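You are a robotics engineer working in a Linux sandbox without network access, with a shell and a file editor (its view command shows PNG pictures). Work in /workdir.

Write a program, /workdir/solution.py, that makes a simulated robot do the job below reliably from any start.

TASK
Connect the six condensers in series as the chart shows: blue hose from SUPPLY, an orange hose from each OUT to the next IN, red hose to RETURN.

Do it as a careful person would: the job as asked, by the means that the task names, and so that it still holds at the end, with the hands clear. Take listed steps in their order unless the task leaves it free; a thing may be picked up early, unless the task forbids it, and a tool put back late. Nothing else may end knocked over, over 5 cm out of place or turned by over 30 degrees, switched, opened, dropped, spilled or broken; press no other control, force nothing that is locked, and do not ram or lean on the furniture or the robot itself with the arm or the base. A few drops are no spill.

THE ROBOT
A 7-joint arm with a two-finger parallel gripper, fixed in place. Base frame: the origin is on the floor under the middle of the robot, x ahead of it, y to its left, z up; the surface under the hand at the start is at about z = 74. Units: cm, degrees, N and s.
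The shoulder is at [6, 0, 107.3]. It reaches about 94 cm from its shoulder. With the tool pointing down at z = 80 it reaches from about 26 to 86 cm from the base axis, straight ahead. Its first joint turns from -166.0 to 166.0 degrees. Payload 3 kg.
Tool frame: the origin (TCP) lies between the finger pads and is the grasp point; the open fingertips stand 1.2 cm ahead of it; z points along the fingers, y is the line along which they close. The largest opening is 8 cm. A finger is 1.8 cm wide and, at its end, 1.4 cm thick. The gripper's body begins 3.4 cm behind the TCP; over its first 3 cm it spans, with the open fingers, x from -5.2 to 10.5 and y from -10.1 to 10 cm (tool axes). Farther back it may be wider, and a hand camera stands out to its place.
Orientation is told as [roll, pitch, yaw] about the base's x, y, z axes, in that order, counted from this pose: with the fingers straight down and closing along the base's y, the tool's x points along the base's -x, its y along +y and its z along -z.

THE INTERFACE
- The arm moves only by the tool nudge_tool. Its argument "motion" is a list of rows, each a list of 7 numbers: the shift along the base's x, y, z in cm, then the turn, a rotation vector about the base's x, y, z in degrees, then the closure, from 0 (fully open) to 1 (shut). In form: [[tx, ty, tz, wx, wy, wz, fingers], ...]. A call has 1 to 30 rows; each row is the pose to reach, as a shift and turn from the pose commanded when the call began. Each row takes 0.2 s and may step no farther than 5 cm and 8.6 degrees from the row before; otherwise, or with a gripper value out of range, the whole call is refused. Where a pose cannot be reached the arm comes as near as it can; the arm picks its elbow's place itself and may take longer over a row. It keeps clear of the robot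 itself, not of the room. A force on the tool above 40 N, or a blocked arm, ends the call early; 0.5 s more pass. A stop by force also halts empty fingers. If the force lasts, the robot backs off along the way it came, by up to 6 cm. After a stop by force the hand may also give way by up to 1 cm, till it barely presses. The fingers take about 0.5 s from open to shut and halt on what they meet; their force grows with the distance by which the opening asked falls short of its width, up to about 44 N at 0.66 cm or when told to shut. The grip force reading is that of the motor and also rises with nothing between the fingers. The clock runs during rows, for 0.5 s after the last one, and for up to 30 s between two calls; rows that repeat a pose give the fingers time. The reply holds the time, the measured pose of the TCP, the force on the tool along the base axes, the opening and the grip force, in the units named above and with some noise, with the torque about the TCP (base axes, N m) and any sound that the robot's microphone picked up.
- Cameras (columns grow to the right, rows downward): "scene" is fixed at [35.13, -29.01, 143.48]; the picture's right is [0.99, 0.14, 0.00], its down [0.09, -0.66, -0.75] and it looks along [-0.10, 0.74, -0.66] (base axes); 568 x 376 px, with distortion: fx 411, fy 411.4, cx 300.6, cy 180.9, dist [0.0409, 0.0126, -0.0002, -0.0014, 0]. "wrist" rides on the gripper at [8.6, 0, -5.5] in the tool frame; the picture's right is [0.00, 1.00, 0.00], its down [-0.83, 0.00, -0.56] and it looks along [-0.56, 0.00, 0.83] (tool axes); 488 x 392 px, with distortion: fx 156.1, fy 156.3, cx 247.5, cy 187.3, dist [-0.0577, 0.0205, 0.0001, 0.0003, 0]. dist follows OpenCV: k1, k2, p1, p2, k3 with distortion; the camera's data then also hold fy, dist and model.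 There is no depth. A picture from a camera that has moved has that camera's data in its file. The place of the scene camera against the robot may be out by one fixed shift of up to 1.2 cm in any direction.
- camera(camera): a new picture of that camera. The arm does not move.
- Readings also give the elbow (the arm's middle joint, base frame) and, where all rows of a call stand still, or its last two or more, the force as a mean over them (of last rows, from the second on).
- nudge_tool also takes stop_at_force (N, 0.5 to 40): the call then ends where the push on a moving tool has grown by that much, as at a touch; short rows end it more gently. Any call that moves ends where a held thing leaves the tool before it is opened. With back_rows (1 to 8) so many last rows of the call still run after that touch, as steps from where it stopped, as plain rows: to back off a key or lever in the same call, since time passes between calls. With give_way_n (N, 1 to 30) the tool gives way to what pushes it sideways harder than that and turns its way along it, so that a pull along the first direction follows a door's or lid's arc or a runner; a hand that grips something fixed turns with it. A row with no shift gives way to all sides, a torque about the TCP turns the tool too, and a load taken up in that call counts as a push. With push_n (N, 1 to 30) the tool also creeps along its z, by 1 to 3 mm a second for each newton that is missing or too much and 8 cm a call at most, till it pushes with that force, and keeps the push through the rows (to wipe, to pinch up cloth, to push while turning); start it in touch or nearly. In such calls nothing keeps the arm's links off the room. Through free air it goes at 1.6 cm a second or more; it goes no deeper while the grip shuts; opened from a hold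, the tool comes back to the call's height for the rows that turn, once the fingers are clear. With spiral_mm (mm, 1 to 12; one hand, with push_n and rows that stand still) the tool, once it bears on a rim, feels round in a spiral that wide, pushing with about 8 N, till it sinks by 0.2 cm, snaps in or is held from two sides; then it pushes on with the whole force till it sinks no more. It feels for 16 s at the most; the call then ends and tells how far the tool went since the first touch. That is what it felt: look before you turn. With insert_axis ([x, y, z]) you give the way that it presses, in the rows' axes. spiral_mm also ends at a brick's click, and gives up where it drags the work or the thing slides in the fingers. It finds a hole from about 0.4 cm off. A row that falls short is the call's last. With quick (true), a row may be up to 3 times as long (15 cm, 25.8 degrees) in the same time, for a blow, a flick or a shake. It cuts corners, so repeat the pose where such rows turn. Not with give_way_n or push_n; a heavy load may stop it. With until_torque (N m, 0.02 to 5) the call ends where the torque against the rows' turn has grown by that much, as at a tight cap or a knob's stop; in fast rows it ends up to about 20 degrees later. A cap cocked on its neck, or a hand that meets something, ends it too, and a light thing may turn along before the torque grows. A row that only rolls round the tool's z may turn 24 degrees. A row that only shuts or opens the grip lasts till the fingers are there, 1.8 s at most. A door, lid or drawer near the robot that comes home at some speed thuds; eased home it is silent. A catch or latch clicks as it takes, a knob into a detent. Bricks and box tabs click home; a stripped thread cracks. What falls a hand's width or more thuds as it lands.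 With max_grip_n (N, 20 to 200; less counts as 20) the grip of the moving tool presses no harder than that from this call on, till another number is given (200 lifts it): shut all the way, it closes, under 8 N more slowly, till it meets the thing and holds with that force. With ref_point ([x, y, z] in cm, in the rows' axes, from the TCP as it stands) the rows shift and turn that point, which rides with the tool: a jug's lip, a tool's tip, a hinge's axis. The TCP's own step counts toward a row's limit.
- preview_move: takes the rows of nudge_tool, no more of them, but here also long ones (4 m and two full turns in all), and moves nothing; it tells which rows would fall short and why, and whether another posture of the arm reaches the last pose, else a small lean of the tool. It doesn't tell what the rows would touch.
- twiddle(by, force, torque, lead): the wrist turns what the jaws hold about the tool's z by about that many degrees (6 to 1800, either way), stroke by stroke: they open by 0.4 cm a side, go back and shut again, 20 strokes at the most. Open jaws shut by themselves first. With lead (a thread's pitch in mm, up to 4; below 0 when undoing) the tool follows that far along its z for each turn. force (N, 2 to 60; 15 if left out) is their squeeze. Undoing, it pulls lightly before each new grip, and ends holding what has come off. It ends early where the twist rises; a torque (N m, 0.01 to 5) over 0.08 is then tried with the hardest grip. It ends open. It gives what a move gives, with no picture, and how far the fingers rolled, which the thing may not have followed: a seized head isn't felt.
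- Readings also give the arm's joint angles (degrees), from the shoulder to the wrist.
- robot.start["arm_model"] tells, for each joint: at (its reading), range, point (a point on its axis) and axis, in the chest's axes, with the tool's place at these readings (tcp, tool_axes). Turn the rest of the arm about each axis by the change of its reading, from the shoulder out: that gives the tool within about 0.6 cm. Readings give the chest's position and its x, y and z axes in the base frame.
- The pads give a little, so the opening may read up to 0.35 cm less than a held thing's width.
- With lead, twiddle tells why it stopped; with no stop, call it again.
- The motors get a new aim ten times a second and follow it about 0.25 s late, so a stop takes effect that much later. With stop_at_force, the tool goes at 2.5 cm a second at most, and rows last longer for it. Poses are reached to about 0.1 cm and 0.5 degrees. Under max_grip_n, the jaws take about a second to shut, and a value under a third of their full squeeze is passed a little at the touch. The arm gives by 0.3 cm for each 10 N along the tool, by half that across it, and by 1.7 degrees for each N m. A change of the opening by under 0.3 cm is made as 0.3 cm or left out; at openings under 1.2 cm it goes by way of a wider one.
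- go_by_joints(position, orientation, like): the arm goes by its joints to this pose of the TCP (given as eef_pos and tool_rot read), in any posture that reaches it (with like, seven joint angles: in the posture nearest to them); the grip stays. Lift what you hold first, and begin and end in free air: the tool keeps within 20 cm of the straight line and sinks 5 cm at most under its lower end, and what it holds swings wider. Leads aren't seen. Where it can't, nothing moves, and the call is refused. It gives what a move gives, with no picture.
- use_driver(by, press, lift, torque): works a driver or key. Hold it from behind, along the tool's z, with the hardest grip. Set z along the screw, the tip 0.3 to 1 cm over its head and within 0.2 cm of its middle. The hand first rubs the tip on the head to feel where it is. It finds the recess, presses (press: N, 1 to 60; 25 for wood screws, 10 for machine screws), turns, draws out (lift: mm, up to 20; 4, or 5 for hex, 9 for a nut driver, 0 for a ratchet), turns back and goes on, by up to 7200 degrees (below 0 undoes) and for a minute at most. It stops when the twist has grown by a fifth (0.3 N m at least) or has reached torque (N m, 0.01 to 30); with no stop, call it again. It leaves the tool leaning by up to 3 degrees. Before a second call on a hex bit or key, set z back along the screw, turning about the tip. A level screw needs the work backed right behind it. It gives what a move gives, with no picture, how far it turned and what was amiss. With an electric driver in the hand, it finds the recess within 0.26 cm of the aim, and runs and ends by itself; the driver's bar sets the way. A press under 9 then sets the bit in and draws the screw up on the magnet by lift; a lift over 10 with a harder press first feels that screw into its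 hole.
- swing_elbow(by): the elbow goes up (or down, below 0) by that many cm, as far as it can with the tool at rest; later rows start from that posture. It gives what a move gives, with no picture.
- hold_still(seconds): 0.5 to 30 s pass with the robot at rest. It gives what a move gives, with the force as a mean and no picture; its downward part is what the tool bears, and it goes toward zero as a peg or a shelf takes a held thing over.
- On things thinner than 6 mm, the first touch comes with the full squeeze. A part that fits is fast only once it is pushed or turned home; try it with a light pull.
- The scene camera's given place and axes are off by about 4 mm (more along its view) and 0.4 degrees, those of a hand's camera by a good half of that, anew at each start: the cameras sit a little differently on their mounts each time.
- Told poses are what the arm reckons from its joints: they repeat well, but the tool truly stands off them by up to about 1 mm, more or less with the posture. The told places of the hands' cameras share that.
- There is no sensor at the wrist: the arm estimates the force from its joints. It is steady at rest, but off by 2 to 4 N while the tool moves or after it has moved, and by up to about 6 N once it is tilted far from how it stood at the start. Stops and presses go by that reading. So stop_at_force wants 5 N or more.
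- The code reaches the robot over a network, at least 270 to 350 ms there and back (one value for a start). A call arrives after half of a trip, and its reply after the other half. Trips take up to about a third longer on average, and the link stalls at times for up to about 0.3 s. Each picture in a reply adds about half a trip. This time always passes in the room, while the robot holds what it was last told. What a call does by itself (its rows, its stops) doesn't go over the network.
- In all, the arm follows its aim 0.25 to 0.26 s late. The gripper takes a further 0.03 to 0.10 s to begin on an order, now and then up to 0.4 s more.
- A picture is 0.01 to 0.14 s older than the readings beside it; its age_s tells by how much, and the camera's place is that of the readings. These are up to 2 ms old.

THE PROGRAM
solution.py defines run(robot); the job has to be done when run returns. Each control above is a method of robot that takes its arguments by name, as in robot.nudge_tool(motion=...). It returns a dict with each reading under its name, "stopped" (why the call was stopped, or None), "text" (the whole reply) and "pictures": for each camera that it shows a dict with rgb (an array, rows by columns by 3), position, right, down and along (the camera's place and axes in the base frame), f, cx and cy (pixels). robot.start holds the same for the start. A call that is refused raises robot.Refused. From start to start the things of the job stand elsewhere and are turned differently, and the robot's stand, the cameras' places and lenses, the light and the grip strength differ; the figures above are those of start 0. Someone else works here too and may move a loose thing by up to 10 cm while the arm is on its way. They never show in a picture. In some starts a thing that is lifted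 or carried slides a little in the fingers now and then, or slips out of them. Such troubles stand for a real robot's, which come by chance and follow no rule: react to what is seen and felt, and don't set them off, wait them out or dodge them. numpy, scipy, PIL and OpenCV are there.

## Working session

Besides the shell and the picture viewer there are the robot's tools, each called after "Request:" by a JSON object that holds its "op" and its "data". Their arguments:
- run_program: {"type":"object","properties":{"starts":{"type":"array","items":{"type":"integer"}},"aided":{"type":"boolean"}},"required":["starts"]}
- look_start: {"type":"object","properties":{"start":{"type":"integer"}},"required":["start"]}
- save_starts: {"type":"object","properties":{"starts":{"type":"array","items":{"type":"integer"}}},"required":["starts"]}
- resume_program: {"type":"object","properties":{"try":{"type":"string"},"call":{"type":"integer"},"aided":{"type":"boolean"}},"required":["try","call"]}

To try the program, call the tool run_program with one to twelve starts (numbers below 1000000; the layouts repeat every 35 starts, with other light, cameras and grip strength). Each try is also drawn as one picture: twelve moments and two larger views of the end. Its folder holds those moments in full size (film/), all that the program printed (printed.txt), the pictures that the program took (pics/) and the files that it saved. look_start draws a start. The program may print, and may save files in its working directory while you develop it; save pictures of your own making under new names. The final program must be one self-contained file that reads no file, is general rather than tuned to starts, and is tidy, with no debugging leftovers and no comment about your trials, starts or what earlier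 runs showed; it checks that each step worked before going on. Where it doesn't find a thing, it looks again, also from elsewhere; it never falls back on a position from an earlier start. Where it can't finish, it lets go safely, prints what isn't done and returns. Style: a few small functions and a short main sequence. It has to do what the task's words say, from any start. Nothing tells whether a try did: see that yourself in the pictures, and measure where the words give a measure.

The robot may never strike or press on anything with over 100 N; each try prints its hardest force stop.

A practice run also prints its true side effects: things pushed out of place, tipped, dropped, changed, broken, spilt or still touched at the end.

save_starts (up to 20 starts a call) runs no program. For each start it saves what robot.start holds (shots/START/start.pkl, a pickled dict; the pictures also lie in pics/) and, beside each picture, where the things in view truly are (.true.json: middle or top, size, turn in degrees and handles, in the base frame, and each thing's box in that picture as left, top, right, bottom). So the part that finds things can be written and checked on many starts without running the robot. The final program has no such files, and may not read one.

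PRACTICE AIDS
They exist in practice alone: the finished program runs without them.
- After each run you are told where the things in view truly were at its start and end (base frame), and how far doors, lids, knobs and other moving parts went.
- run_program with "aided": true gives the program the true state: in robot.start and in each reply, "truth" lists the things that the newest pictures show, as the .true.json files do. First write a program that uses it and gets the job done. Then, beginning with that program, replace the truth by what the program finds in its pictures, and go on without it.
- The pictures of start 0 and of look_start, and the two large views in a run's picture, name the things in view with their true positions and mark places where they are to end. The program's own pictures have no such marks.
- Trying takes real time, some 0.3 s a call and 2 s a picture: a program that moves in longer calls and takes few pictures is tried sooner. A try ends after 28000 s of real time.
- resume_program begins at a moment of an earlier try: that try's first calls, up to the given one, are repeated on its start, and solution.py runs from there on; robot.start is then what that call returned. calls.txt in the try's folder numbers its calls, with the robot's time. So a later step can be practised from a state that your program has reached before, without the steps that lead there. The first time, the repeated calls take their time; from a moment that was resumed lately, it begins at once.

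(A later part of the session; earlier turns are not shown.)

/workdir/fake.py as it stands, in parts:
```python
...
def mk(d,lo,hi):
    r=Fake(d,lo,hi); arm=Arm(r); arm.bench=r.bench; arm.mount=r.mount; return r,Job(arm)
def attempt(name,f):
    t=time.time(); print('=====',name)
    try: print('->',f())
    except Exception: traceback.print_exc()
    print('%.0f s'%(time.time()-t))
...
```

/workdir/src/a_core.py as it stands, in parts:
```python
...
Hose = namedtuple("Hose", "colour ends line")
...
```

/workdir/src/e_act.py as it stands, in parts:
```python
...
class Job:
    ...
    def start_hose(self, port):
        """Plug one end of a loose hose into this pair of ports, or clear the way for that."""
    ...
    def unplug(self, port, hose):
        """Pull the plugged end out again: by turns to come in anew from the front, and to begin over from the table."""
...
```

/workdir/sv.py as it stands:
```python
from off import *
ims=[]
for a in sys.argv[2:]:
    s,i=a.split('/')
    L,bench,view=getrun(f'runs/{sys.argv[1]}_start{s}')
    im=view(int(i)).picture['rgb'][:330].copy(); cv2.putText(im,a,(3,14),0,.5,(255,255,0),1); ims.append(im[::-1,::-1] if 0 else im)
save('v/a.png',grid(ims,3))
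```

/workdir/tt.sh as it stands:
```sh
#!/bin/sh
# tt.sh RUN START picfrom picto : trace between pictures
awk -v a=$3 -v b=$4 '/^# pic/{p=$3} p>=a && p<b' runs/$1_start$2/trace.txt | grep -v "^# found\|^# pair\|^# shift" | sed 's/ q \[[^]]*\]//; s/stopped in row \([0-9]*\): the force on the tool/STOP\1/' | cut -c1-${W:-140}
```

```bash
cd /workdir && cat > f4.py <<'EOF'
from fake import *
r,j=mk('runs/029_start32',7,13); attempt('start',lambda:j.start_hose(0)); print(j.tried)
EOF
cat > f5.py <<'EOF'
from fake import *
r,j=mk('runs/029_start29',142,152); j.plugged={0,1,2,3,4,5,7}; r.width=1.9
attempt('unplug',lambda:j.unplug(7,Hose(0,[],[]))); print(j.plugged,j.unsure)
j.arm.pops=1; attempt('check',j.check); print(j.plugged,j.unsure,j.dropped)
EOF
(python3 f4.py > p1.out 2>&1 &  python3 f5.py > p2.out 2>&1; wait); cat p1.out p2.out | cut -c1-160; rm -rf src_030; cp -r src src_030
```

```text
===== start
# EV J7>7
# EV J35>35
# EV J63>63
# EV uncover
# free place [4.31, 0.43, 15.98, 0.34, 0.0]
# drag 0.12 [20.02, -22.34, -4.25] 0.84 [36.0, -22.0, -3.65] 2.6
-> None
23 s
[array([ 20.02324703, -22.33890752,  -4.25132014])]
===== unplug
# EV unplug
# grasp (0.0, [25.7, -0.28, 1.75], [0.0, 0.69, -0.72], [0.0, 1.0, 0.0], 2.6, False)
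# EV J-41>-41
# EV J-63>-63
-> None
0 s
{0, 1, 2, 3, 4, 5} set()
===== check
# shift 9 [0.1, -0.0, 0.19] 0.16
# seat 5 [0.08, 0.0, -0.01] False 0.61
# seat 4 [0.08, -0.05, -0.01] False 0.61
# seat 3 [0.09, -0.03, -0.01] False 0.6
# seat 2 [0.1, -0.06, -0.02] False 0.6
# seat 1 [0.06, 0.08, -0.01] False 0.7
# seat 0 [0.09, 0.03, -0.03] False 0.68
# EV lost[]
-> None
4 s
{0, 1, 2, 3, 4, 5} set() False
```

Request:
{"op": "run_program", "data": {"starts": [172,166,174,169,149,141,153,156,150,160,158,152], "aided": false}}

```text
start 172: the program ran to its end; ended at 2300 s after 1141 calls; force stops 1, the hardest at 40 N; side effects: none; picture: runs/030_start172/film.png
truly, at the start (base frame, cm): blue hose middle [66.2, -19.8, 74.4]; hose coupling middle [61.3, -13.3, 74.6], turned -116.0 degrees; hose coupling middle [59.3, -17.2, 74.6], turned -117.0 degrees; orange hose middle [80.2, -7.1, 74.4]; hose coupling middle [78.1, -1.0, 74.6], turned -131.0 degrees; hose coupling middle [75.1, -4.2, 74.6], turned -132.0 degrees; orange hose middle [62.0, -15.6, 76.0]; hose coupling middle [57.2, -8.0, 74.7], turned -132.0 degrees; hose coupling middle [54.2, -11.2, 74.6], turned -132.0 degrees; orange hose middle [48.0, -38.5, 75.9]; hose coupling middle [49.6, -34.6, 74.8], turned -167.0 degrees; hose coupling middle [45.1, -35.9, 74.7], turned -167.0 degrees; orange hose middle [55.8, -22.4, 74.4]; hose coupling middle [50.8, -14.6, 74.6], turned -133.0 degrees; hose coupling middle [47.7, -17.8, 74.6], turned -133.0 degrees; orange hose middle [45.5, -47.9, 74.4]
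truly, at the end (base frame, cm): blue hose middle [82.5, -14.7, 87.3]; hose coupling middle [84.4, -11.6, 79.8], turned -138.0 degrees; hose coupling middle [81.3, -15.1, 79.8], turned -135.0 degrees; orange hose middle [77.2, -19.8, 85.5]; hose coupling middle [79.0, -17.4, 79.8], turned -139.0 degrees; hose coupling middle [76.5, -20.2, 79.8], turned -131.0 degrees; orange hose middle [71.7, -23.2, 88.4]; hose coupling middle [74.3, -22.5, 79.8], turned -122.0 degrees; hose coupling middle [71.8, -25.4, 79.8], turned -119.0 degrees; orange hose middle [58.4, -40.0, 83.1]; hose coupling middle [60.2, -38.1, 79.9], turned -74.0 degrees; hose coupling middle [57.7, -40.9, 79.9], turned -69.0 degrees; orange hose middle [68.5, -29.3, 88.8]; hose coupling middle [69.6, -27.7, 79.8], turned -142.0 degrees; hose coupling middle [67.1, -30.5, 79.8], turned -142.0 degrees; orange hose middle [62.4, -35.5, 88.6]
All hoses are connected.

start 166: the program ran to its end; ended at 1547 s after 805 calls; force stops 0; side effects: none; picture: runs/030_start166/film.png
truly, at the start (base frame, cm): blue hose middle [61.7, 29.0, 74.4]; hose coupling middle [54.7, 30.6, 74.6], turned -62.0 degrees; hose coupling middle [56.6, 26.7, 74.6], turned -62.0 degrees; orange hose middle [59.3, 56.3, 74.4]; hose coupling middle [49.9, 55.9, 74.6], turned -66.0 degrees; hose coupling middle [51.7, 51.9, 74.6], turned -66.0 degrees; orange hose middle [55.3, 40.1, 74.4]; hose coupling middle [46.1, 38.8, 74.6], turned -68.0 degrees; hose coupling middle [47.7, 34.7, 74.6], turned -68.0 degrees; orange hose middle [65.0, 4.9, 78.3]; hose coupling middle [58.1, 2.7, 74.7], turned -67.0 degrees; hose coupling middle [60.7, -1.6, 74.6], turned -61.0 degrees; orange hose middle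 [54.6, 16.4, 74.4]; hose coupling middle [46.4, 20.6, 74.6], turned -103.0 degrees; hose coupling middle [45.4, 16.3, 74.6], turned -103.0 degrees; orange hose middle [55.0, -10.8, 74.4]
truly, at the end (base frame, cm): blue hose middle [68.9, 34.1, 85.3]; hose coupling middle [68.2, 39.1, 79.8], turned -99.0 degrees; hose coupling middle [68.4, 34.5, 79.9], turned -93.0 degrees; orange hose middle [69.7, 14.1, 88.6]; hose coupling middle [69.0, 17.3, 79.8], turned -77.0 degrees; hose coupling middle [69.2, 13.4, 79.9], turned -82.0 degrees; orange hose middle [68.5, 29.3, 88.8]; hose coupling middle [68.5, 31.2, 79.8], turned -98.0 degrees; hose coupling middle [68.6, 27.4, 79.8], turned -98.0 degrees; orange hose middle [68.3, 12.4, 86.1]; hose coupling middle [69.3, 6.6, 79.9], turned -158.0 degrees; hose coupling middle [69.4, 10.1, 79.9], turned -171.0 degrees; orange hose middle [69.1, 22.4, 88.8]; hose coupling middle [68.8, 24.3, 79.8], turned -99.0 degrees; hose coupling middle [68.9, 20.5, 79.8], turned -98.0 degrees; orange hose middle [70.0, 1.5, 88.8]
All hoses are connected.

start 174: the program ran to its end; ended at 2512 s after 1226 calls; force stops 1, the hardest at 40 N; side effects: bank hose orange1 is still touched; bank hose orange3 is still touched; bank hose orange4 is still touched; picture: runs/030_start174/film.png
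truly, at the start (base frame, cm): blue hose middle [25.7, 50.3, 74.4]; hose coupling middle [18.2, 44.9, 74.6], turned -40.0 degrees; hose coupling middle [21.6, 42.1, 74.6], turned -40.0 degrees; orange hose middle [13.3, 71.4, 74.4]; hose coupling middle [5.3, 66.8, 74.6], turned -46.0 degrees; hose coupling middle [8.4, 63.6, 74.6], turned -46.0 degrees; orange hose middle [16.5, 58.9, 74.4]; hose coupling middle [8.0, 55.3, 74.6], turned -53.0 degrees; hose coupling middle [10.6, 51.8, 74.6], turned -53.0 degrees; orange hose middle [52.8, 38.6, 78.1]; hose coupling middle [45.2, 39.1, 74.6], turned -68.0 degrees; hose coupling middle [46.9, 35.0, 74.6], turned -68.0 degrees; orange hose middle [37.0, 49.6, 74.6]; hose coupling middle [31.3, 47.8, 74.6], turned -72.0 degrees; hose coupling middle [32.6, 43.7, 74.7], turned -73.0 degrees; orange hose middle [56.3, 33.5, 77.2]
truly, at the end (base frame, cm): orange hose middle [45.9, 53.7, 88.8]; hose coupling middle [43.9, 54.4, 79.9], turned -38.0 degrees; hose coupling middle [46.6, 51.7, 80.0], turned -43.0 degrees; orange hose middle [49.7, 49.9, 83.5]; hose coupling middle [52.3, 50.6, 79.8], turned -103.0 degrees; hose coupling middle [51.6, 46.8, 79.9], turned -110.0 degrees; orange hose middle [38.5, 59.5, 85.8]; hose coupling middle [38.8, 59.3, 79.8], turned -42.0 degrees; hose coupling middle [41.6, 56.6, 79.9], turned -33.0 degrees; orange hose middle [55.4, 13.1, 75.9]; hose coupling middle [52.3, 22.0, 74.8], turned -134.0 degrees; hose coupling middle [49.0, 17.8, 74.7], turned -132.0 degrees; red hose middle [37.6, 32.9, 75.3]; hose coupling middle [33.2, 33.8, 74.8], turned -61.0 degrees; hose coupling middle [36.6, 29.1, 74.7], turned -46.0 degrees; condenser bank middle [47.8, 55.7, 81.1], turned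 -45.0 degrees
cap

start 169: the program ran to its end; ended at 2701 s after 1399 calls; force stops 0; side effects: none; picture: runs/030_start169/film.png
truly, at the start (base frame, cm): blue hose middle [31.1, 63.7, 74.4]; hose coupling middle [23.2, 61.0, 74.6], turned -38.0 degrees; hose coupling middle [26.6, 58.2, 74.6], turned -39.0 degrees; orange hose middle [17.5, 79.6, 74.4]; hose coupling middle [9.5, 74.9, 74.6], turned -46.0 degrees; hose coupling middle [12.6, 71.7, 74.6], turned -46.0 degrees; orange hose middle [23.0, 75.2, 76.8]; hose coupling middle [21.0, 67.8, 74.7], turned -13.0 degrees; hose coupling middle [25.3, 66.9, 74.6], turned -13.0 degrees; orange hose middle [52.3, 42.7, 75.0]; hose coupling middle [49.0, 43.0, 74.6], turned -42.0 degrees; hose coupling middle [52.2, 40.0, 74.7], turned -42.0 degrees; orange hose middle [37.7, 56.2, 74.7]; hose coupling middle [30.7, 53.7, 74.6], turned -60.0 degrees; hose coupling middle [32.9, 49.9, 74.6], turned -61.0 degrees; orange hose middle [54.4, 36.4, 74.4]
truly, at the end (base frame, cm): blue hose middle [32.3, 74.3, 86.9]; hose coupling middle [28.6, 77.1, 79.8], turned -53.0 degrees; hose coupling middle [31.9, 73.8, 79.9], turned -46.0 degrees; orange hose middle [45.5, 60.5, 88.8]; hose coupling middle [44.0, 61.5, 79.8], turned -36.0 degrees; hose coupling middle [46.7, 58.8, 79.8], turned -37.0 degrees; orange hose middle [48.6, 52.4, 87.4]; hose coupling middle [48.8, 56.5, 79.9], turned 20.0 degrees; hose coupling middle [51.6, 53.9, 79.9], turned 31.0 degrees; orange hose middle [53.3, 45.5, 80.4]; hose coupling middle [56.5, 48.8, 79.9], turned -129.0 degrees; hose coupling middle [51.2, 45.6, 77.5], turned 180.0 degrees; orange hose middle [34.8, 70.5, 87.2]; hose coupling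 middle [34.1, 71.4, 79.8], turned -57.0 degrees; hose coupling middle [36.8, 68.8, 79.9], turned -47.0 degrees; orange hose middle [40.6, 65.5, 88.7]
cap

start 149: the program ran to its end; ended at 2400 s after 1189 calls; force stops 0; side effects: bank hose orange4 a is still touched; picture: runs/030_start149/film.png
truly, at the start (base frame, cm): blue hose middle [32.1, 56.4, 74.4]; hose coupling middle [23.8, 52.4, 74.6], turned -50.0 degrees; hose coupling middle [26.6, 49.0, 74.6], turned -50.0 degrees; orange hose middle [18.6, 69.0, 74.4]; hose coupling middle [10.2, 65.2, 74.6], turned -52.0 degrees; hose coupling middle [12.9, 61.7, 74.6], turned -52.0 degrees; orange hose middle [29.9, 64.5, 74.4]; hose coupling middle [27.3, 65.4, 74.7], turned -82.0 degrees; hose coupling middle [27.9, 61.0, 74.6], turned -81.0 degrees; orange hose middle [52.0, 39.4, 74.4]; hose coupling middle [43.9, 35.6, 74.6], turned -53.0 degrees; hose coupling middle [46.5, 32.1, 74.6], turned -53.0 degrees; orange hose middle [41.2, 56.8, 78.0]; hose coupling middle [38.0, 50.6, 74.7], turned -19.0 degrees; hose coupling middle [42.0, 49.1, 74.6], turned -21.0 degrees; orange hose middle [62.2, 32.1, 74.4]
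truly, at the end (base frame, cm): orange hose middle [48.7, 57.2, 88.8]; hose coupling middle [46.8, 58.0, 79.9], turned -12.0 degrees; hose coupling middle [49.7, 55.5, 79.9], turned -28.0 degrees; orange hose middle [43.0, 61.6, 88.7]; hose coupling middle [41.6, 62.7, 79.9], turned -53.0 degrees; hose coupling middle [44.4, 60.1, 80.0], turned -58.0 degrees; orange hose middle [56.9, 52.0, 86.7]; hose coupling middle [52.0, 53.3, 82.8], turned 152.0 degrees; hose coupling middle [54.7, 50.7, 79.8], turned 157.0 degrees; orange hose middle [39.3, 66.0, 88.6]; hose coupling middle [36.5, 67.5, 79.8], turned -44.0 degrees; hose coupling middle [39.3, 64.9, 79.9], turned -33.0 degrees; red hose middle [39.7, 43.0, 74.4]; hose coupling middle [31.2, 39.1, 74.7], turned -42.0 degrees; hose coupling middle [34.2, 36.3, 74.7], turned -43.0 degrees; condenser bank middle [50.7, 59.5, 81.1], turned -43.0 degrees
cap

start 141: the program ran to its end; ended at 2060 s after 1035 calls; force stops 2, the hardest at 40 N; side effects: none; picture: runs/030_start141/film.png
truly, at the start (base frame, cm): blue hose middle [31.6, 49.1, 74.7]; hose coupling middle [25.7, 47.2, 74.6], turned -67.0 degrees; hose coupling middle [27.3, 43.2, 74.6], turned -68.0 degrees; orange hose middle [10.7, 60.4, 74.4]; hose coupling middle [2.9, 55.6, 74.6], turned -45.0 degrees; hose coupling middle [6.0, 52.5, 74.6], turned -45.0 degrees; orange hose middle [21.4, 47.5, 74.4]; hose coupling middle [14.6, 41.3, 74.6], turned -36.0 degrees; hose coupling middle [18.2, 38.7, 74.6], turned -37.0 degrees; orange hose middle [52.5, 28.5, 76.0]; hose coupling middle [49.1, 29.1, 74.6], turned -60.0 degrees; hose coupling middle [51.5, 25.3, 74.7], turned -57.0 degrees; orange hose middle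 [36.5, 43.4, 74.6]; hose coupling middle [31.3, 40.7, 74.6], turned -40.0 degrees; hose coupling middle [34.8, 38.0, 74.6], turned -38.0 degrees; orange hose middle [54.1, 21.3, 74.6]
truly, at the end (base frame, cm): blue hose middle [28.1, 62.2, 86.0]; hose coupling middle [27.8, 62.8, 79.8], turned -38.0 degrees; hose coupling middle [31.0, 59.5, 79.9], turned -35.0 degrees; orange hose middle [44.4, 46.0, 88.8]; hose coupling middle [43.0, 47.1, 79.9], turned -34.0 degrees; hose coupling middle [45.7, 44.3, 79.9], turned -35.0 degrees; orange hose middle [34.5, 56.3, 88.8]; hose coupling middle [33.3, 57.2, 79.8], turned -56.0 degrees; hose coupling middle [35.9, 54.4, 79.8], turned -57.0 degrees; orange hose middle [54.4, 35.1, 82.5]; hose coupling middle [52.6, 36.9, 79.9], turned 55.0 degrees; hose coupling middle [55.4, 34.4, 79.9], turned 64.0 degrees; orange hose middle [39.3, 51.1, 84.5]; hose coupling middle [38.2, 52.0, 79.9], turned 93.0 degrees; hose coupling middle [40.8, 49.5, 79.9], turned 88.0 degrees; orange hose middle [49.2, 40.5, 88.6]
All hoses are connected.

start 153: the program ran to its end; ended at 2486 s after 1210 calls; force stops 1, the hardest at 40 N; side effects: bank hose orange5 is still touched; picture: runs/030_start153/film.png
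truly, at the start (base frame, cm): blue hose middle [30.7, 57.8, 74.4]; hose coupling middle [24.1, 56.2, 74.6], turned -38.0 degrees; hose coupling middle [27.3, 53.5, 74.6], turned -39.0 degrees; orange hose middle [16.2, 65.6, 74.4]; hose coupling middle [7.6, 62.1, 74.6], turned -54.0 degrees; hose coupling middle [10.2, 58.6, 74.6], turned -54.0 degrees; orange hose middle [21.8, 55.4, 74.4]; hose coupling middle [17.5, 48.9, 74.6], turned -43.0 degrees; hose coupling middle [20.7, 45.9, 74.6], turned -42.0 degrees; orange hose middle [51.5, 32.0, 74.4]; hose coupling middle [42.3, 31.3, 74.6], turned -71.0 degrees; hose coupling middle [43.7, 27.1, 74.6], turned -72.0 degrees; orange hose middle [36.6, 51.9, 75.5]; hose coupling middle [33.9, 50.0, 74.8], turned -23.0 degrees; hose coupling middle [37.8, 48.4, 74.6], turned -21.0 degrees; orange hose middle [59.0, 33.8, 77.6]
truly, at the end (base frame, cm): blue hose middle [28.8, 68.9, 85.2]; hose coupling middle [25.3, 71.7, 79.8], turned -67.0 degrees; hose coupling middle [28.7, 68.5, 79.8], turned -51.0 degrees; orange hose middle [32.0, 64.8, 88.8]; hose coupling middle [30.9, 66.2, 79.8], turned -37.0 degrees; hose coupling middle [33.7, 63.6, 79.8], turned -37.0 degrees; orange hose middle [35.0, 63.4, 86.8]; hose coupling middle [36.1, 61.4, 79.9], turned -47.0 degrees; hose coupling middle [38.6, 58.8, 79.9], turned -40.0 degrees; orange hose middle [42.7, 55.5, 88.8]; hose coupling middle [41.0, 56.5, 79.8], turned -55.0 degrees; hose coupling middle [43.8, 53.9, 79.8], turned -52.0 degrees; orange hose middle [53.2, 43.8, 82.3]; hose coupling middle [52.9, 46.3, 79.8], turned 14.0 degrees; hose coupling middle [53.8, 44.2, 79.9], turned 55.0 degrees; orange hose middle [43.2, 49.1, 85.1]
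cap

start 156: the program ran to its end; ended at 1785 s after 905 calls; force stops 0; side effects: none; picture: runs/030_start156/film.png
truly, at the start (base frame, cm): blue hose middle [22.5, 65.2, 77.7]; hose coupling middle [16.1, 60.7, 74.6], turned -39.0 degrees; hose coupling middle [19.5, 58.0, 74.6], turned -39.0 degrees; orange hose middle [9.3, 68.8, 74.4]; hose coupling middle [0.6, 65.7, 74.6], turned -56.0 degrees; hose coupling middle [3.1, 62.0, 74.6], turned -57.0 degrees; orange hose middle [16.5, 61.0, 74.4]; hose coupling middle [7.7, 58.8, 74.6], turned -66.0 degrees; hose coupling middle [9.5, 54.8, 74.6], turned -66.0 degrees; orange hose middle [43.1, 43.2, 76.6]; hose coupling middle [40.1, 35.2, 74.7], turned -8.0 degrees; hose coupling middle [44.4, 34.6, 74.6], turned -8.0 degrees; orange hose middle [30.7, 53.4, 74.4]; hose coupling middle [21.4, 53.9, 74.6], turned -52.0 degrees; hose coupling middle [24.1, 50.4, 74.6], turned -52.0 degrees; orange hose middle [46.4, 32.1, 74.4]
truly, at the end (base frame, cm): blue hose middle [28.9, 70.1, 87.2]; hose coupling middle [27.5, 67.7, 79.9], turned 87.0 degrees; hose coupling middle [24.3, 71.0, 79.8], turned 82.0 degrees; orange hose middle [41.4, 54.7, 88.8]; hose coupling middle [39.9, 55.6, 79.8], turned -35.0 degrees; hose coupling middle [42.6, 53.0, 79.9], turned -34.0 degrees; orange hose middle [31.1, 64.8, 88.7]; hose coupling middle [29.9, 65.4, 79.8], turned -54.0 degrees; hose coupling middle [32.6, 62.8, 79.8], turned -57.0 degrees; orange hose middle [44.7, 47.9, 88.1]; hose coupling middle [44.9, 50.7, 79.8], turned -45.0 degrees; hose coupling middle [47.6, 48.1, 79.8], turned -27.0 degrees; orange hose middle [54.2, 41.8, 86.6]; hose coupling middle [49.9, 45.8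, 79.8], turned -52.0 degrees; hose coupling middle [52.6, 43.2, 79.9], turned -50.0 degrees; orange hose middle [37.2, 58.3, 88.6]
All hoses are connected.

start 150: the program ran to its end; ended at 2591 s after 1243 calls; force stops 1, the hardest at 40 N; side effects: none; picture: runs/030_start150/film.png
truly, at the start (base frame, cm): blue hose middle [32.7, 60.0, 76.8]; hose coupling middle [24.0, 59.1, 74.6], turned -66.0 degrees; hose coupling middle [25.8, 55.0, 74.6], turned -66.0 degrees; orange hose middle [8.7, 76.1, 74.4]; hose coupling middle [1.8, 70.0, 74.6], turned -35.0 degrees; hose coupling middle [5.4, 67.5, 74.6], turned -35.0 degrees; orange hose middle [24.4, 72.0, 79.3]; hose coupling middle [19.4, 69.6, 74.6], turned -42.0 degrees; hose coupling middle [22.7, 66.7, 74.6], turned -42.0 degrees; orange hose middle [47.9, 38.8, 76.0]; hose coupling middle [47.8, 42.0, 74.7], turned -160.0 degrees; hose coupling middle [44.3, 41.0, 74.8], turned -161.0 degrees; orange hose middle [28.1, 54.7, 74.4]; hose coupling middle [19.0, 53.1, 74.6], turned -66.0 degrees; hose coupling middle [20.8, 49.1, 74.6], turned -67.0 degrees; orange hose middle [51.5, 32.7, 74.4]
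truly, at the end (base frame, cm): blue hose middle [24.1, 72.5, 85.3]; hose coupling middle [25.3, 77.0, 79.8], turned -69.0 degrees; hose coupling middle [28.6, 73.7, 79.9], turned -54.0 degrees; orange hose middle [42.3, 60.5, 88.8]; hose coupling middle [40.8, 61.6, 79.8], turned -38.0 degrees; hose coupling middle [43.5, 58.9, 79.8], turned -37.0 degrees; orange hose middle [49.1, 52.9, 85.1]; hose coupling middle [50.7, 51.7, 79.8], turned -154.0 degrees; hose coupling middle [53.4, 49.0, 79.8], turned -133.0 degrees; orange hose middle [46.8, 55.3, 83.2]; hose coupling middle [45.7, 56.5, 80.0], turned 62.0 degrees; hose coupling middle [48.5, 54.1, 79.9], turned 22.0 degrees; orange hose middle [32.5, 70.4, 88.8]; hose coupling middle [30.9, 71.5, 79.8], turned -55.0 degrees; hose coupling middle [33.6, 68.8, 79.9], turned -53.0 degrees; orange hose middle [37.4, 65.4, 88.8]
cap

start 160: the program ran to its end; ended at 2373 s after 1178 calls; force stops 0; side effects: none; picture: runs/030_start160/film.png
truly, at the start (base frame, cm): blue hose middle [40.3, 38.3, 74.4]; hose coupling middle [32.8, 33.4, 74.6], turned -34.0 degrees; hose coupling middle [36.4, 30.9, 74.6], turned -34.0 degrees; orange hose middle [26.1, 56.3, 74.4]; hose coupling middle [20.8, 48.8, 74.6], turned -21.0 degrees; hose coupling middle [24.9, 47.2, 74.6], turned -21.0 degrees; orange hose middle [35.5, 46.9, 76.2]; hose coupling middle [30.7, 46.5, 74.7], turned -55.0 degrees; hose coupling middle [33.2, 42.9, 74.7], turned -55.0 degrees; orange hose middle [61.6, 21.1, 74.4]; hose coupling middle [54.9, 20.3, 74.6], turned -52.0 degrees; hose coupling middle [57.5, 16.8, 74.6], turned -53.0 degrees; orange hose middle [47.2, 30.8, 74.4]; hose coupling middle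 [39.7, 26.7, 74.6], turned -52.0 degrees; hose coupling middle [42.4, 23.2, 74.6], turned -52.0 degrees; orange hose middle [67.9, 13.0, 74.4]
truly, at the end (base frame, cm): blue hose middle [39.6, 53.4, 88.2]; hose coupling middle [36.5, 55.4, 79.8], turned -53.0 degrees; hose coupling middle [39.9, 52.1, 79.9], turned -51.0 degrees; orange hose middle [53.2, 38.5, 88.8]; hose coupling middle [51.9, 39.8, 79.8], turned -36.0 degrees; hose coupling middle [54.6, 37.1, 79.8], turned -38.0 degrees; orange hose middle [62.0, 29.9, 84.2]; hose coupling middle [64.4, 27.3, 79.9], turned -137.0 degrees; hose coupling middle [61.8, 29.8, 79.8], turned -129.0 degrees; orange hose middle [59.6, 32.9, 85.6]; hose coupling middle [56.8, 34.8, 79.8], turned -34.0 degrees; hose coupling middle [59.6, 32.1, 79.9], turned -34.0 degrees; orange hose middle [42.7, 49.1, 88.3]; hose coupling middle [42.0, 49.7, 79.8], turned -55.0 degrees; hose coupling middle [44.7, 47.0, 79.8], turned -55.0 degrees; orange hose middle [51.0, 41.3, 87.6]
All hoses are connected.

start 158: the program ran to its end; ended at 1529 s after 805 calls; force stops 0; side effects: none; picture: runs/030_start158/film.png
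truly, at the start (base frame, cm): blue hose middle [40.4, 45.8, 74.4]; hose coupling middle [33.0, 41.7, 74.6], turned -32.0 degrees; hose coupling middle [36.7, 39.3, 74.6], turned -32.0 degrees; orange hose middle [33.9, 54.2, 77.1]; hose coupling middle [25.4, 56.0, 74.6], turned -80.0 degrees; hose coupling middle [26.1, 51.7, 74.7], turned -78.0 degrees; orange hose middle [28.5, 47.8, 74.4]; hose coupling middle [20.1, 44.0, 74.6], turned -52.0 degrees; hose coupling middle [22.8, 40.5, 74.6], turned -52.0 degrees; orange hose middle [59.8, 27.3, 75.0]; hose coupling middle [52.2, 23.5, 74.6], turned -48.0 degrees; hose coupling middle [55.1, 20.2, 74.6], turned -48.0 degrees; orange hose middle [47.2, 39.0, 75.2]; hose coupling middle [43.0, 37.6, 74.6], turned -54.0 degrees; hose coupling middle [45.6, 34.0, 74.6], turned -55.0 degrees; orange hose middle [60.6, 14.4, 74.4]
truly, at the end (base frame, cm): blue hose middle [38.0, 59.9, 87.3]; hose coupling middle [34.5, 62.5, 79.8], turned -50.0 degrees; hose coupling middle [37.9, 59.3, 79.8], turned -48.0 degrees; orange hose middle [51.2, 43.5, 87.7]; hose coupling middle [50.5, 47.6, 79.8], turned -27.0 degrees; hose coupling middle [53.3, 45.0, 79.8], turned -28.0 degrees; orange hose middle [41.6, 55.9, 88.8]; hose coupling middle [40.2, 57.1, 79.8], turned -34.0 degrees; hose coupling middle [43.0, 54.5, 79.8], turned -35.0 degrees; orange hose middle [61.9, 36.8, 88.0]; hose coupling middle [60.8, 38.1, 79.8], turned -34.0 degrees; hose coupling middle [63.6, 35.5, 79.8], turned -34.0 degrees; orange hose middle [47.0, 51.4, 83.2]; hose coupling middle [45.4, 52.3, 79.8], turned 80.0 degrees; hose coupling middle [48.1, 49.9, 79.9], turned 78.0 degrees; orange hose middle [57.3, 41.9, 88.8]
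All hoses are connected.

start 152: the program ran to its end; ended at 2261 s after 1100 calls; force stops 0; side effects: none; picture: runs/030_start152/film.png
truly, at the start (base frame, cm): blue hose middle [48.7, 39.9, 74.6]; hose coupling middle [44.0, 34.6, 74.6], turned -23.0 degrees; hose coupling middle [47.8, 32.8, 74.6], turned -25.0 degrees; orange hose middle [36.3, 45.0, 74.4]; hose coupling middle [27.0, 44.9, 74.6], turned -75.0 degrees; hose coupling middle [28.2, 40.5, 74.6], turned -75.0 degrees; orange hose middle [42.7, 45.3, 76.6]; hose coupling middle [34.2, 43.4, 74.6], turned -59.0 degrees; hose coupling middle [36.6, 39.5, 74.6], turned -59.0 degrees; orange hose middle [67.2, 18.9, 74.4]; hose coupling middle [59.5, 17.6, 74.6], turned -65.0 degrees; hose coupling middle [61.2, 13.7, 74.6], turned -66.0 degrees; orange hose middle [52.1, 31.6, 74.4]; hose coupling middle [43.7, 27.2, 74.6], turned -32.0 degrees; hose coupling middle [47.4, 24.9, 74.6], turned -32.0 degrees; orange hose middle [73.8, 11.5, 74.7]
truly, at the end (base frame, cm): blue hose middle [48.8, 50.4, 86.7]; hose coupling middle [46.7, 51.9, 79.8], turned -51.0 degrees; hose coupling middle [50.0, 48.6, 79.8], turned -45.0 degrees; orange hose middle [53.4, 44.9, 88.8]; hose coupling middle [52.1, 46.2, 79.8], turned -38.0 degrees; hose coupling middle [54.8, 43.5, 79.9], turned -41.0 degrees; orange hose middle [61.9, 33.1, 83.6]; hose coupling middle [61.8, 36.1, 79.9], turned -41.0 degrees; hose coupling middle [64.4, 33.4, 79.9], turned -38.0 degrees; orange hose middle [73.0, 25.1, 87.4]; hose coupling middle [71.5, 26.0, 79.8], turned -53.0 degrees; hose coupling middle [74.1, 23.3, 79.9], turned -54.0 degrees; orange hose middle [60.2, 37.8, 87.9];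 hose coupling middle [57.0, 41.2, 79.8], turned -55.0 degrees; hose coupling middle [59.6, 38.4, 79.8], turned -56.0 degrees; orange hose middle [67.2, 31.0, 82.7]
All hoses are connected.
```

```bash
cd /workdir; python3 sm.py 030 174 169 149 153 150 | sed 's/ J[-0-9]*>[-0-9]*/j/g; s/jjj*/jj/g' | cut -c1-1500
```

```text
== 174jj
 L0@132 g13(0.8)H out2.6/48/-0.81 p0.S c(4.1,-4.1,-1.6|0.8) g21(0.8)H out2.6/47/-0.97.S
 L2@502 g30(0.86)H out2.7/48/-0.86 p3j.S c(-4.0,-4.2,-1.7|0.86)j g38(0.89)H out2.9/41/-1.00.S
 L4@821 g47(0.87)H out2.8/48/-0.93 p5..Sj c(-3.8,-4.5,-2.8|0.89) g55(0.85)H out2.6/49/-0.68.S
 L6@1126 D63 D69 D75 g82(0.86)H out2.7/47/-0.81 p7jj.Sj c(-4.0,-4.3,-1.2|0.84) g90(0.85)H.S
 L8@1746 D97j g104(0.87)H out2.6/57/-0.78 p8.S c(3.9,-4.6,-2.9|0.89) g112(0.78)H out1.7/78/0.27j c(1.7,-4.7,-3.0|0.87) g119(0.59)j c(-0.9,-4.8,-2.7|0.77) g125(0.77)H out2.4/77/0.47H out2.6/73/-0.30 unplugj V137:######### lost[]j c(1.0,-5.4,-3.5|0.79)j c(1.0,-5.4,-3.5|0.79)j c(1.0,-5.4,-3.5|0.81) unplug!POP g159(0.87)H out2.6/51/-0.86 p8.S c(4.7,-4.5,-2.8|0.87) g167(0.75)H out2.6/47/-1.40j c(4.7,-4.5,-2.8|0.88) g174(0.88) c(6.2,-4.5,-2.8|0.87)j g180(0.87)H out2.5/47/-1.94 unplug!POP p8@@.S!POPjj V197:.?####?## lost[8] fetch0 []j D214!40N D220 D226 g233(0.86)H out2.8/56/-0.81 p8j..Sjj c(-3.5,-6.8,4.8|0.63) g246(0.32) unplug!POPj g253(0.87)H out2.5/53/-0.84 p9.Sj c(-2.9,2.7,1.9|0.63)j END@5232
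== 169jj
 L0@119 D12 D18 D24 D30 g37(0.79)H out2.7/48/-0.72 p0jj.S c(3.1,-4.5,-2.9|0.79) g45(0.84)H out2.6/46/-0.60.S
 L2@968 g54(0.87)H out2.6/45/-0.79 p2j.S c(1.8,-4.5,-2.9|0.87) g62(0.87)H out3.0/45/-0.94.S
 L4@1326 D70 g77(0.88) sink0.0 sink-0.2H out2.4/46/-1.66!slip y0/62 g82(0.88) y33/56 g86(0.89)!thud g96(0.87)H out2.6/48/-0.86 p4.S c(3.1,-4.3,-1.7|0.87) g104(0.73)H out2.9/41/-0.97.S
 L6@1985 g113(0.88) sink-0.1 sink-0.1H out2.5/45/-1.41 y0/62 g118(0.88) y33/56 g122(0.89) sink-0.1 sink-0.1 y0/48 g126(0.89) sink-0.0 sink-0.2H out2.3/50/-1.52 y-25/62 g131(0.89)H out3.3/65/-1.16 p7@@@@ g139(0.89) sink0.0 sink-0.3H out2.2/47/-1.54 y0/62 g144(0.89) sink-0.1 sink-0.1!slip y33/56 g148(0.89) sink-0.0 sink-0.1 y0/48 g152(0.89) sink0.0H out2.3/51/-1.31 y-25/62 g157(0.89)H out3.1/63/-0.45 p7@@@@.... regrip regrip. regripS nospinj c(-1.1,-4.5,-0.7|0.85) g167(0.86)j c(-0.7,-4.4,-1.6|0.83)j c(-0.7,-4.5,-1.6|0.83) unplug!POP D183 D189 D195 g202(0.87)H out2.7/47/-0.82 p7j.Sj c(-4.2,-4.3,-1.8|0.87) g210(0.87)H out2.7/45/-1.08.S
 L8@4140 g219(0.87)H out2.5/53/-1.10 p8.S c(4.3,-4.9,-2.6|0.74) g227(0.76)H out2.5/67/0.21H out2.9/67/0.01.. regrip regrip.S
 L10@4737 D238 D244 g251(0.87)H out2.6/55/-1.18 p11@@@@..Sj END@5358
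== 149jj
 L0@123 g13(0.81)H out2.7/48/-1.00 p0j.S c(4.0,-4.2,-1.6|0.82) g21(0.86)H out2.7/46/-0.79..S
 L2@471 D29 g36(0.87)H out2.7/55/-0.98 p2j.S!POP V49:.## lost[2]j fetch0 [] g67(0.88)H out3.1/44/-1.32 g75(0.87)H out3.0/47/-0.87 p3.. regripS c(-0.5,-4.2,-0.7|0.69)j g83(0.42)H.. regripS
 L4@1760 D90j g97(0.87)H out2.7/46/-1.00 p4j.S c(3.3,-4.2,-1.8|0.89) g105(0.88)H out2.7/43/-0.77.S
 L6@2239 D113 D119 D125!thudj g132(0.88)H out2.6/57/-0.99 p6.S c(1.5,1.3,2.1|0.68) c(1.5,1.2,2.0|0.7) unplugj!POP p6@@.S c(2.3,1.4,2.1|0.77) g151(0.77)H....S
 L8@3268 D158 g165(0.87) sink0.2 sink-0.0H out2.2/53/-1.21 p9@@@@j...... regrip regripjj fetch3 [([32.0, -2.0, 1.0], 0.96)]j fetch3 [([31.0, -2.0, 1.0], 0.88)]jj fetch3 [([30.0, -3.0, 1.0], 0.61)] g207(0.89)H out2.9/48/-0.94 p9j.Sj c(5.9,-5.5,3.6|0.61) g215(0.3) c(-2.3,0.1,1.8|0.57) c(-2.3,0.0,1.7|0.53) unplugj!POP p9@@.Sj c(-3.2,-0.5,1.6|0.73)j g232(0.77)H END@5250
== 153jj
 L0@120 D12 g19(0.8)H out2.6/53/-0.85 p0.S c(2.2,-4.4,-2.8|0.79) g27(0.77)H out2.8/43/-0.61.S
 L2@641 g36(0.85)H out2.7/47/-0.90 p3j.S c(-4.1,-4.2,-1.6|0.85) g44(0.87)H out2.8/41/-1.03.S
 L4@987 D52!slip D58 g65(0.86)H out2.6/47/-0.85 p4j. regripS c(-3.1,-4.5,-0.5|0.86) g73(0.77)H.S
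 L6@1630 g81(0.63)H out2.4/50/-0.92 p7@@@@.Sj c(-1.4,-4.0,1.0|0.61)j g89(0.64)H.......... loose c(-0.8,-4.1,-0.0|0.64)jj g98(0.56) c(-0.8,-4.1,-0.0|0.67) g104(0.63) unplug!40N!POP V114:.###### lost[7] D120 D126 D132jj g139(0.33) y0/62 y33/56 y0/48 y-25/62 y30/48 y20/64 g149(0.87)H out2.7/47/-0.86 p6.S c(4.2,-4.2,-1.6|0.88) g157(0.82)H out2.5/44/-1.48 c(4.0,-4.2,-1.4|0.86)j g164(0.78)H.S
 L8@3471 g172(0.85)H out2.8/51/-0.78 p8.S c(-1.7,-5.1,-2.8|0.8) g180(0.79)H out2.4/46/-0.85.S
 L10@3876 D188jj D194 D200 D206jj D212 D218 g225(0.8)H out2.6/55/-1.15 p11@@@@.Sj END@5279
== 150jj
 L0@123 D12 D18 D24 D30 D36 g43(0.77)H out2.6/50/-0.92 p0.S c(2.3,-4.4,-2.8|0.76) g51(0.81)H out2.3/51/-0.86H out2.7/49/-0.92.S
 L2@1217 g61(0.84)H out2.7/46/-0.96 p2j.S c(4.1,-4.2,-1.6|0.85) g69(0.86)H out2.7/45/-0.78..S
 L4@1568 g78(0.86)H out2.7/47/-0.86 p4.S c(4.1,-4.2,-1.6|0.86) g86(0.87)H out2.8/44/-0.84.S
 L6@1909 D94jj D100 g107(0.85)H out2.7/45/-0.81 p7j.Sj c(-4.5,-4.2,-1.6|0.86) g115(0.86)H out2.7/44/-0.82.S
 L8@2484j g124(0.81)jj y0/62jj g128(0.78)jj y33/56 g132(0.75) sink-0.3 sink-0.1 y0/48jj g136(0.77)jj y-25/62 g140(0.85)H out2.7/66/-0.70 p9@@@@jj. regrip regripSjj c(-1.8,-4.3,-1.6|0.64) g148(0.79)H out2.2/30/-0.67H out2.3/31/-0.82.S!40N
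 L10@3655 g158(0.87) sink0.7H out1.8/58/-0.93 sink1.0 D165 D171 g178(0.2)jj g185(0.88) sink0.3 sink0.2 sink0.0H out1.6/40/-0.82j D192jj g199(0.19) D205jj g212(0.86)H out2.8/38/-0.74 p10j.S c(0.4,-4.7,-3.2|0.86) g220(0.74)H out3.5/43/-0.96....S
 L12@5173 END@5310
```

```bash
cd /workdir && python3 sm.py 030 172 166 141 156 160 158 152 | sed 's/ J[-0-9]*>[-0-9]*/j/g; s/jjj*/jj/g' | awk 'length>150 || /==|END/' | cut -c1-900
```

```text
== 172jj
 L10@2303 D126!slip D132 D138 D144j D150!slip D156 D162 D168 D174j g181(0.88) sink0.4H out3.2/68/-0.63 y0/62 g186(0.88)H out2.8/62/-1.03 p11@@@@. regripS c(-2.5,-6.5,-0.5|0.82) g194(0.75)H.. regripS!40N
 L12@3934 g202(0.7)H out2.6/48/-0.86 p12.S c(3.8,-4.3,-1.5|0.8) g210(0.82)H.S V225:############## lost[] END@4532
== 166jj
 L12@2433 g137(0.79)H out2.7/49/-0.90 p12.S c(3.9,-3.5,1.2|0.86) g145(0.87)H.S V160:############## lost[] END@2894
== 141jj
 L8@1955 D97 D103 D109!40N!40N D115j g122(0.88)H out2.6/48/-0.80 p8.S c(3.7,-4.2,-1.7|0.85) g130(0.86)H out3.8/43/-0.93.jj c(3.9,-0.1,2.0|0.64) g138(0.74)H.S
 L12@3507 g170(0.78)H out2.5/47/-0.80 p12.Sj c(5.4,-4.8,-2.8|0.71) g178(0.17) c(0.4,-4.7,-2.9|0.74) g184(0.81)H out2.7/46/-0.73.Sjj V200:##?########### lost[] END@4125
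== 156jj
 L12@2820 D154 g161(0.79)H out2.6/49/-0.90 p12.S c(4.7,-4.7,-3.0|0.8) g169(0.81)H out2.8/47/-0.81.Sjj V185:############## lost[] END@3382
== 160jj
 L2@870 g48(0.86) sink0.3H out1.3/48/-1.00 y0/62 g53(0.86) y33/56 g57(0.87)H out2.7/53/-1.03H out1.4/60/-1.10 y0/48 g63(0.86) y-25/62 g67(0.82) sink0.0 sink0.2H out2.5/62/-1.35j y30/48 g72(0.87)H out1.2/53/-0.89 y20/64 g77(0.85) sink0.6H out2.9/44/-1.28 p3@@@@.......... loosej g88(0.87)H out2.7/49/-0.92 p2.S c(2.8,-4.2,-1.6|0.89) g96(0.89)H out2.7/44/-1.07.S
 L12@4216j g202(0.78)H out2.7/42/-0.84 p12..S c(4.0,-3.6,1.1|0.87) g210(0.89)H.Sjj V225:############## lost[] END@4717
== 158jj
 L12@2646 g133(0.77)H out2.7/47/-0.79 p12.S c(3.5,-4.2,-0.9|0.8)j g141(0.85)H.Sj V156:#####?##?##### lost[]j END@3063
== 152jj
 L12@4020jj g182(0.76)H out2.6/47/-0.90 p12j.S c(-3.8,-4.6,-0.6|0.79) g190(0.7)H.Sjj V205:###?#????##### lost[] END@4514
```

```bash
cd /workdir && W=170 ./tt.sh 030 149 37 42 | grep -v "EV J" | grep -B14 -A4 "pop" | cut -c1-170; echo ------; W=170 ./tt.sh 030 174 181 188 | grep -v "EV J" | grep -A22 "snap" | cut -c1-170
```

```text
# pic 38 wall 732
# in hand [0.01, 0.02, 1.2] [0.83, -0.0, 0.56] -> [-0.03, 0.01, 0.96] 54.02 1.1
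t 360.6 [7.76, -0.82, 3.55] e 0.01 0.3 F [1, 1, 0] g 1.18 44  
t 362.1 [7.78, -0.86, 3.03] e 0.04 0.2 F [1, 1, 0] g 1.18 44  
t 365.1 [7.75, -0.89, 2.27] e 0.33 0.4 F [0, -2, 8] g 1.18 44  
# poke [0.0, 0.0, 0.0] [-0.02, -0.06, -0.27]
t 367.5 [7.72, -0.89, 2.0] e 0.76 0.5 F [1, -3, 17] g 1.18 44  
t 369.7 [7.71, -0.87, 1.56] e 0.87 0.6 F [1, -3, 19] g 1.18 44 snap 
t 370.9 [7.72, -0.86, 1.58] e 0.17 0.4 F [0, 2, 5] g 1.18 44  
t 372.8 [7.72, -0.86, 1.57] e 0.01 0.1 F [0, 2, 0] g 1.88 0  
t 374.2 [8.22, -0.89, 1.89] e 0.10 0.4 F [0, 3, 0] g 2.88 0  
t 375.4 [7.76, -3.54, 2.24] e 0.05 0.1 F [1, 1, 0] g 2.88 0  
t 381.9 [3.66, -14.09, 4.18] e 0.14 0.2 F [0, 1, 0] g 2.88 0  
t 383.2 [3.96, -13.96, 11.43] e 0.65 2.2 F [2, 4, -13] g 1.27 0  
t 385.7 [-2.43, -13.03, 12.6] e 0.64 1.8 F [0, 1, 0] g 1.27 0 pop 
t 386.9 [-2.2, -10.51, 7.47] e 0.03 0.3 F [1, 1, 1] g 1.27 0  
t 388.1 [-2.21, -10.53, 7.5] e 0.03 0.3 F [1, 1, 2] g 1.27 0  
# pic 39 wall 808
t 390.1 [6.16, -10.48, 7.5] e 0.04 0.5 F [1, 1, 1] g 1.27 0  
------
t 1735.2 [28.73, -0.36, 1.8] e 0.92 0.9 F [2, -7, 26] g 1.16 34 snap 
t 1736.4 [28.74, -0.35, 1.79] e 0.14 0.6 F [0, -2, 10] g 1.2 34  
t 1739.2 [28.79, -0.47, 1.87] e 0.15 0.8 F [0, -4, 3] g 1.92 0  
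t 1744.5 [28.86, -0.46, 1.46] e 0.35 1.7 F [0, -1, 0] g 2.0 0  
t 1745.9 [28.84, -0.47, 1.42] e 0.05 0.4 F [-1, -1, 1] g 1.24 19  
t 1751.0 [28.67, -0.54, 1.48] e 0.28 1.2 F [1, -1, -6] g 1.2 18  
t 1753.3 [28.68, -0.61, 1.59] e 0.13 0.9 F [1, -6, -1] g 2.0 0  
t 1758.3 [28.86, -0.65, 1.9] e 0.15 1.9 F [-1, -2, 1] g 2.0 0  
t 1759.6 [28.89, -0.64, 1.91] e 0.02 0.2 F [-1, -2, 1] g 1.2 18  
t 1764.5 [28.65, -0.64, 1.87] e 0.13 0.9 F [1, -1, 2] g 1.2 18  
t 1766.2 [28.58, -0.73, 1.76] e 0.16 0.7 F [0, -3, 1] g 1.88 0  
t 1767.7 [28.95, -0.92, 2.05] e 0.14 0.7 F [-1, -3, -3] g 2.88 0  
t 1768.9 [27.93, -3.25, 2.55] e 0.20 0.4 F [0, -1, 0] g 2.88 0  
t 1775.5 [23.95, -14.02, 4.53] e 0.04 0.3 F [-1, 1, 0] g 2.88 0  
t 1776.9 [24.1, -14.06, 11.42] e 0.60 2.1 F [2, 4, -12] g 1.28 0  
t 1779.4 [18.6, -12.98, 12.61] e 0.64 2.2 F [-1, -2, 1] g 1.28 0 pop 
t 1780.7 [18.81, -10.46, 7.45] e 0.07 0.2 F [0, -2, 0] g 1.28 0  
t 1782.0 [18.81, -10.48, 7.49] e 0.03 0.2 F [0, -2, -1] g 1.28 0  
# pic 183 wall 3673
t 1784.2 [27.11, -10.57, 7.55] e 0.09 0.4 F [-1, 0, 0] g 1.28 0  
# pic 184 wall 3678
t 1786.4 [35.51, -10.47, 7.49] e 0.05 0.2 F [-2, 1, 0] g 1.28 0  
# pic 185 wall 3685
```

```bash
cd /workdir && python3 sv.py 030 174/112 174/125 174/141 174/245 174/260 149/232 153/217 153/231 169/257 150/177 150/184 150/198
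```

```text
Traceback (most recent call last):
  File "/workdir/sv.py", line 6, in <module>
    im=view(int(i)).picture['rgb'][:330].copy(); cv2.putText(im,a,(3,14),0,.5,(255,255,0),1); ims.append(im[::-1,::-1] if 0 else im)
       ~~~~^^^^^^^^
  File "/workdir/off.py", line 14, in view
    b0=Bench(L[i]['origin'],L[i]['yaw'])
             ~^^^
IndexError: list index out of range
```

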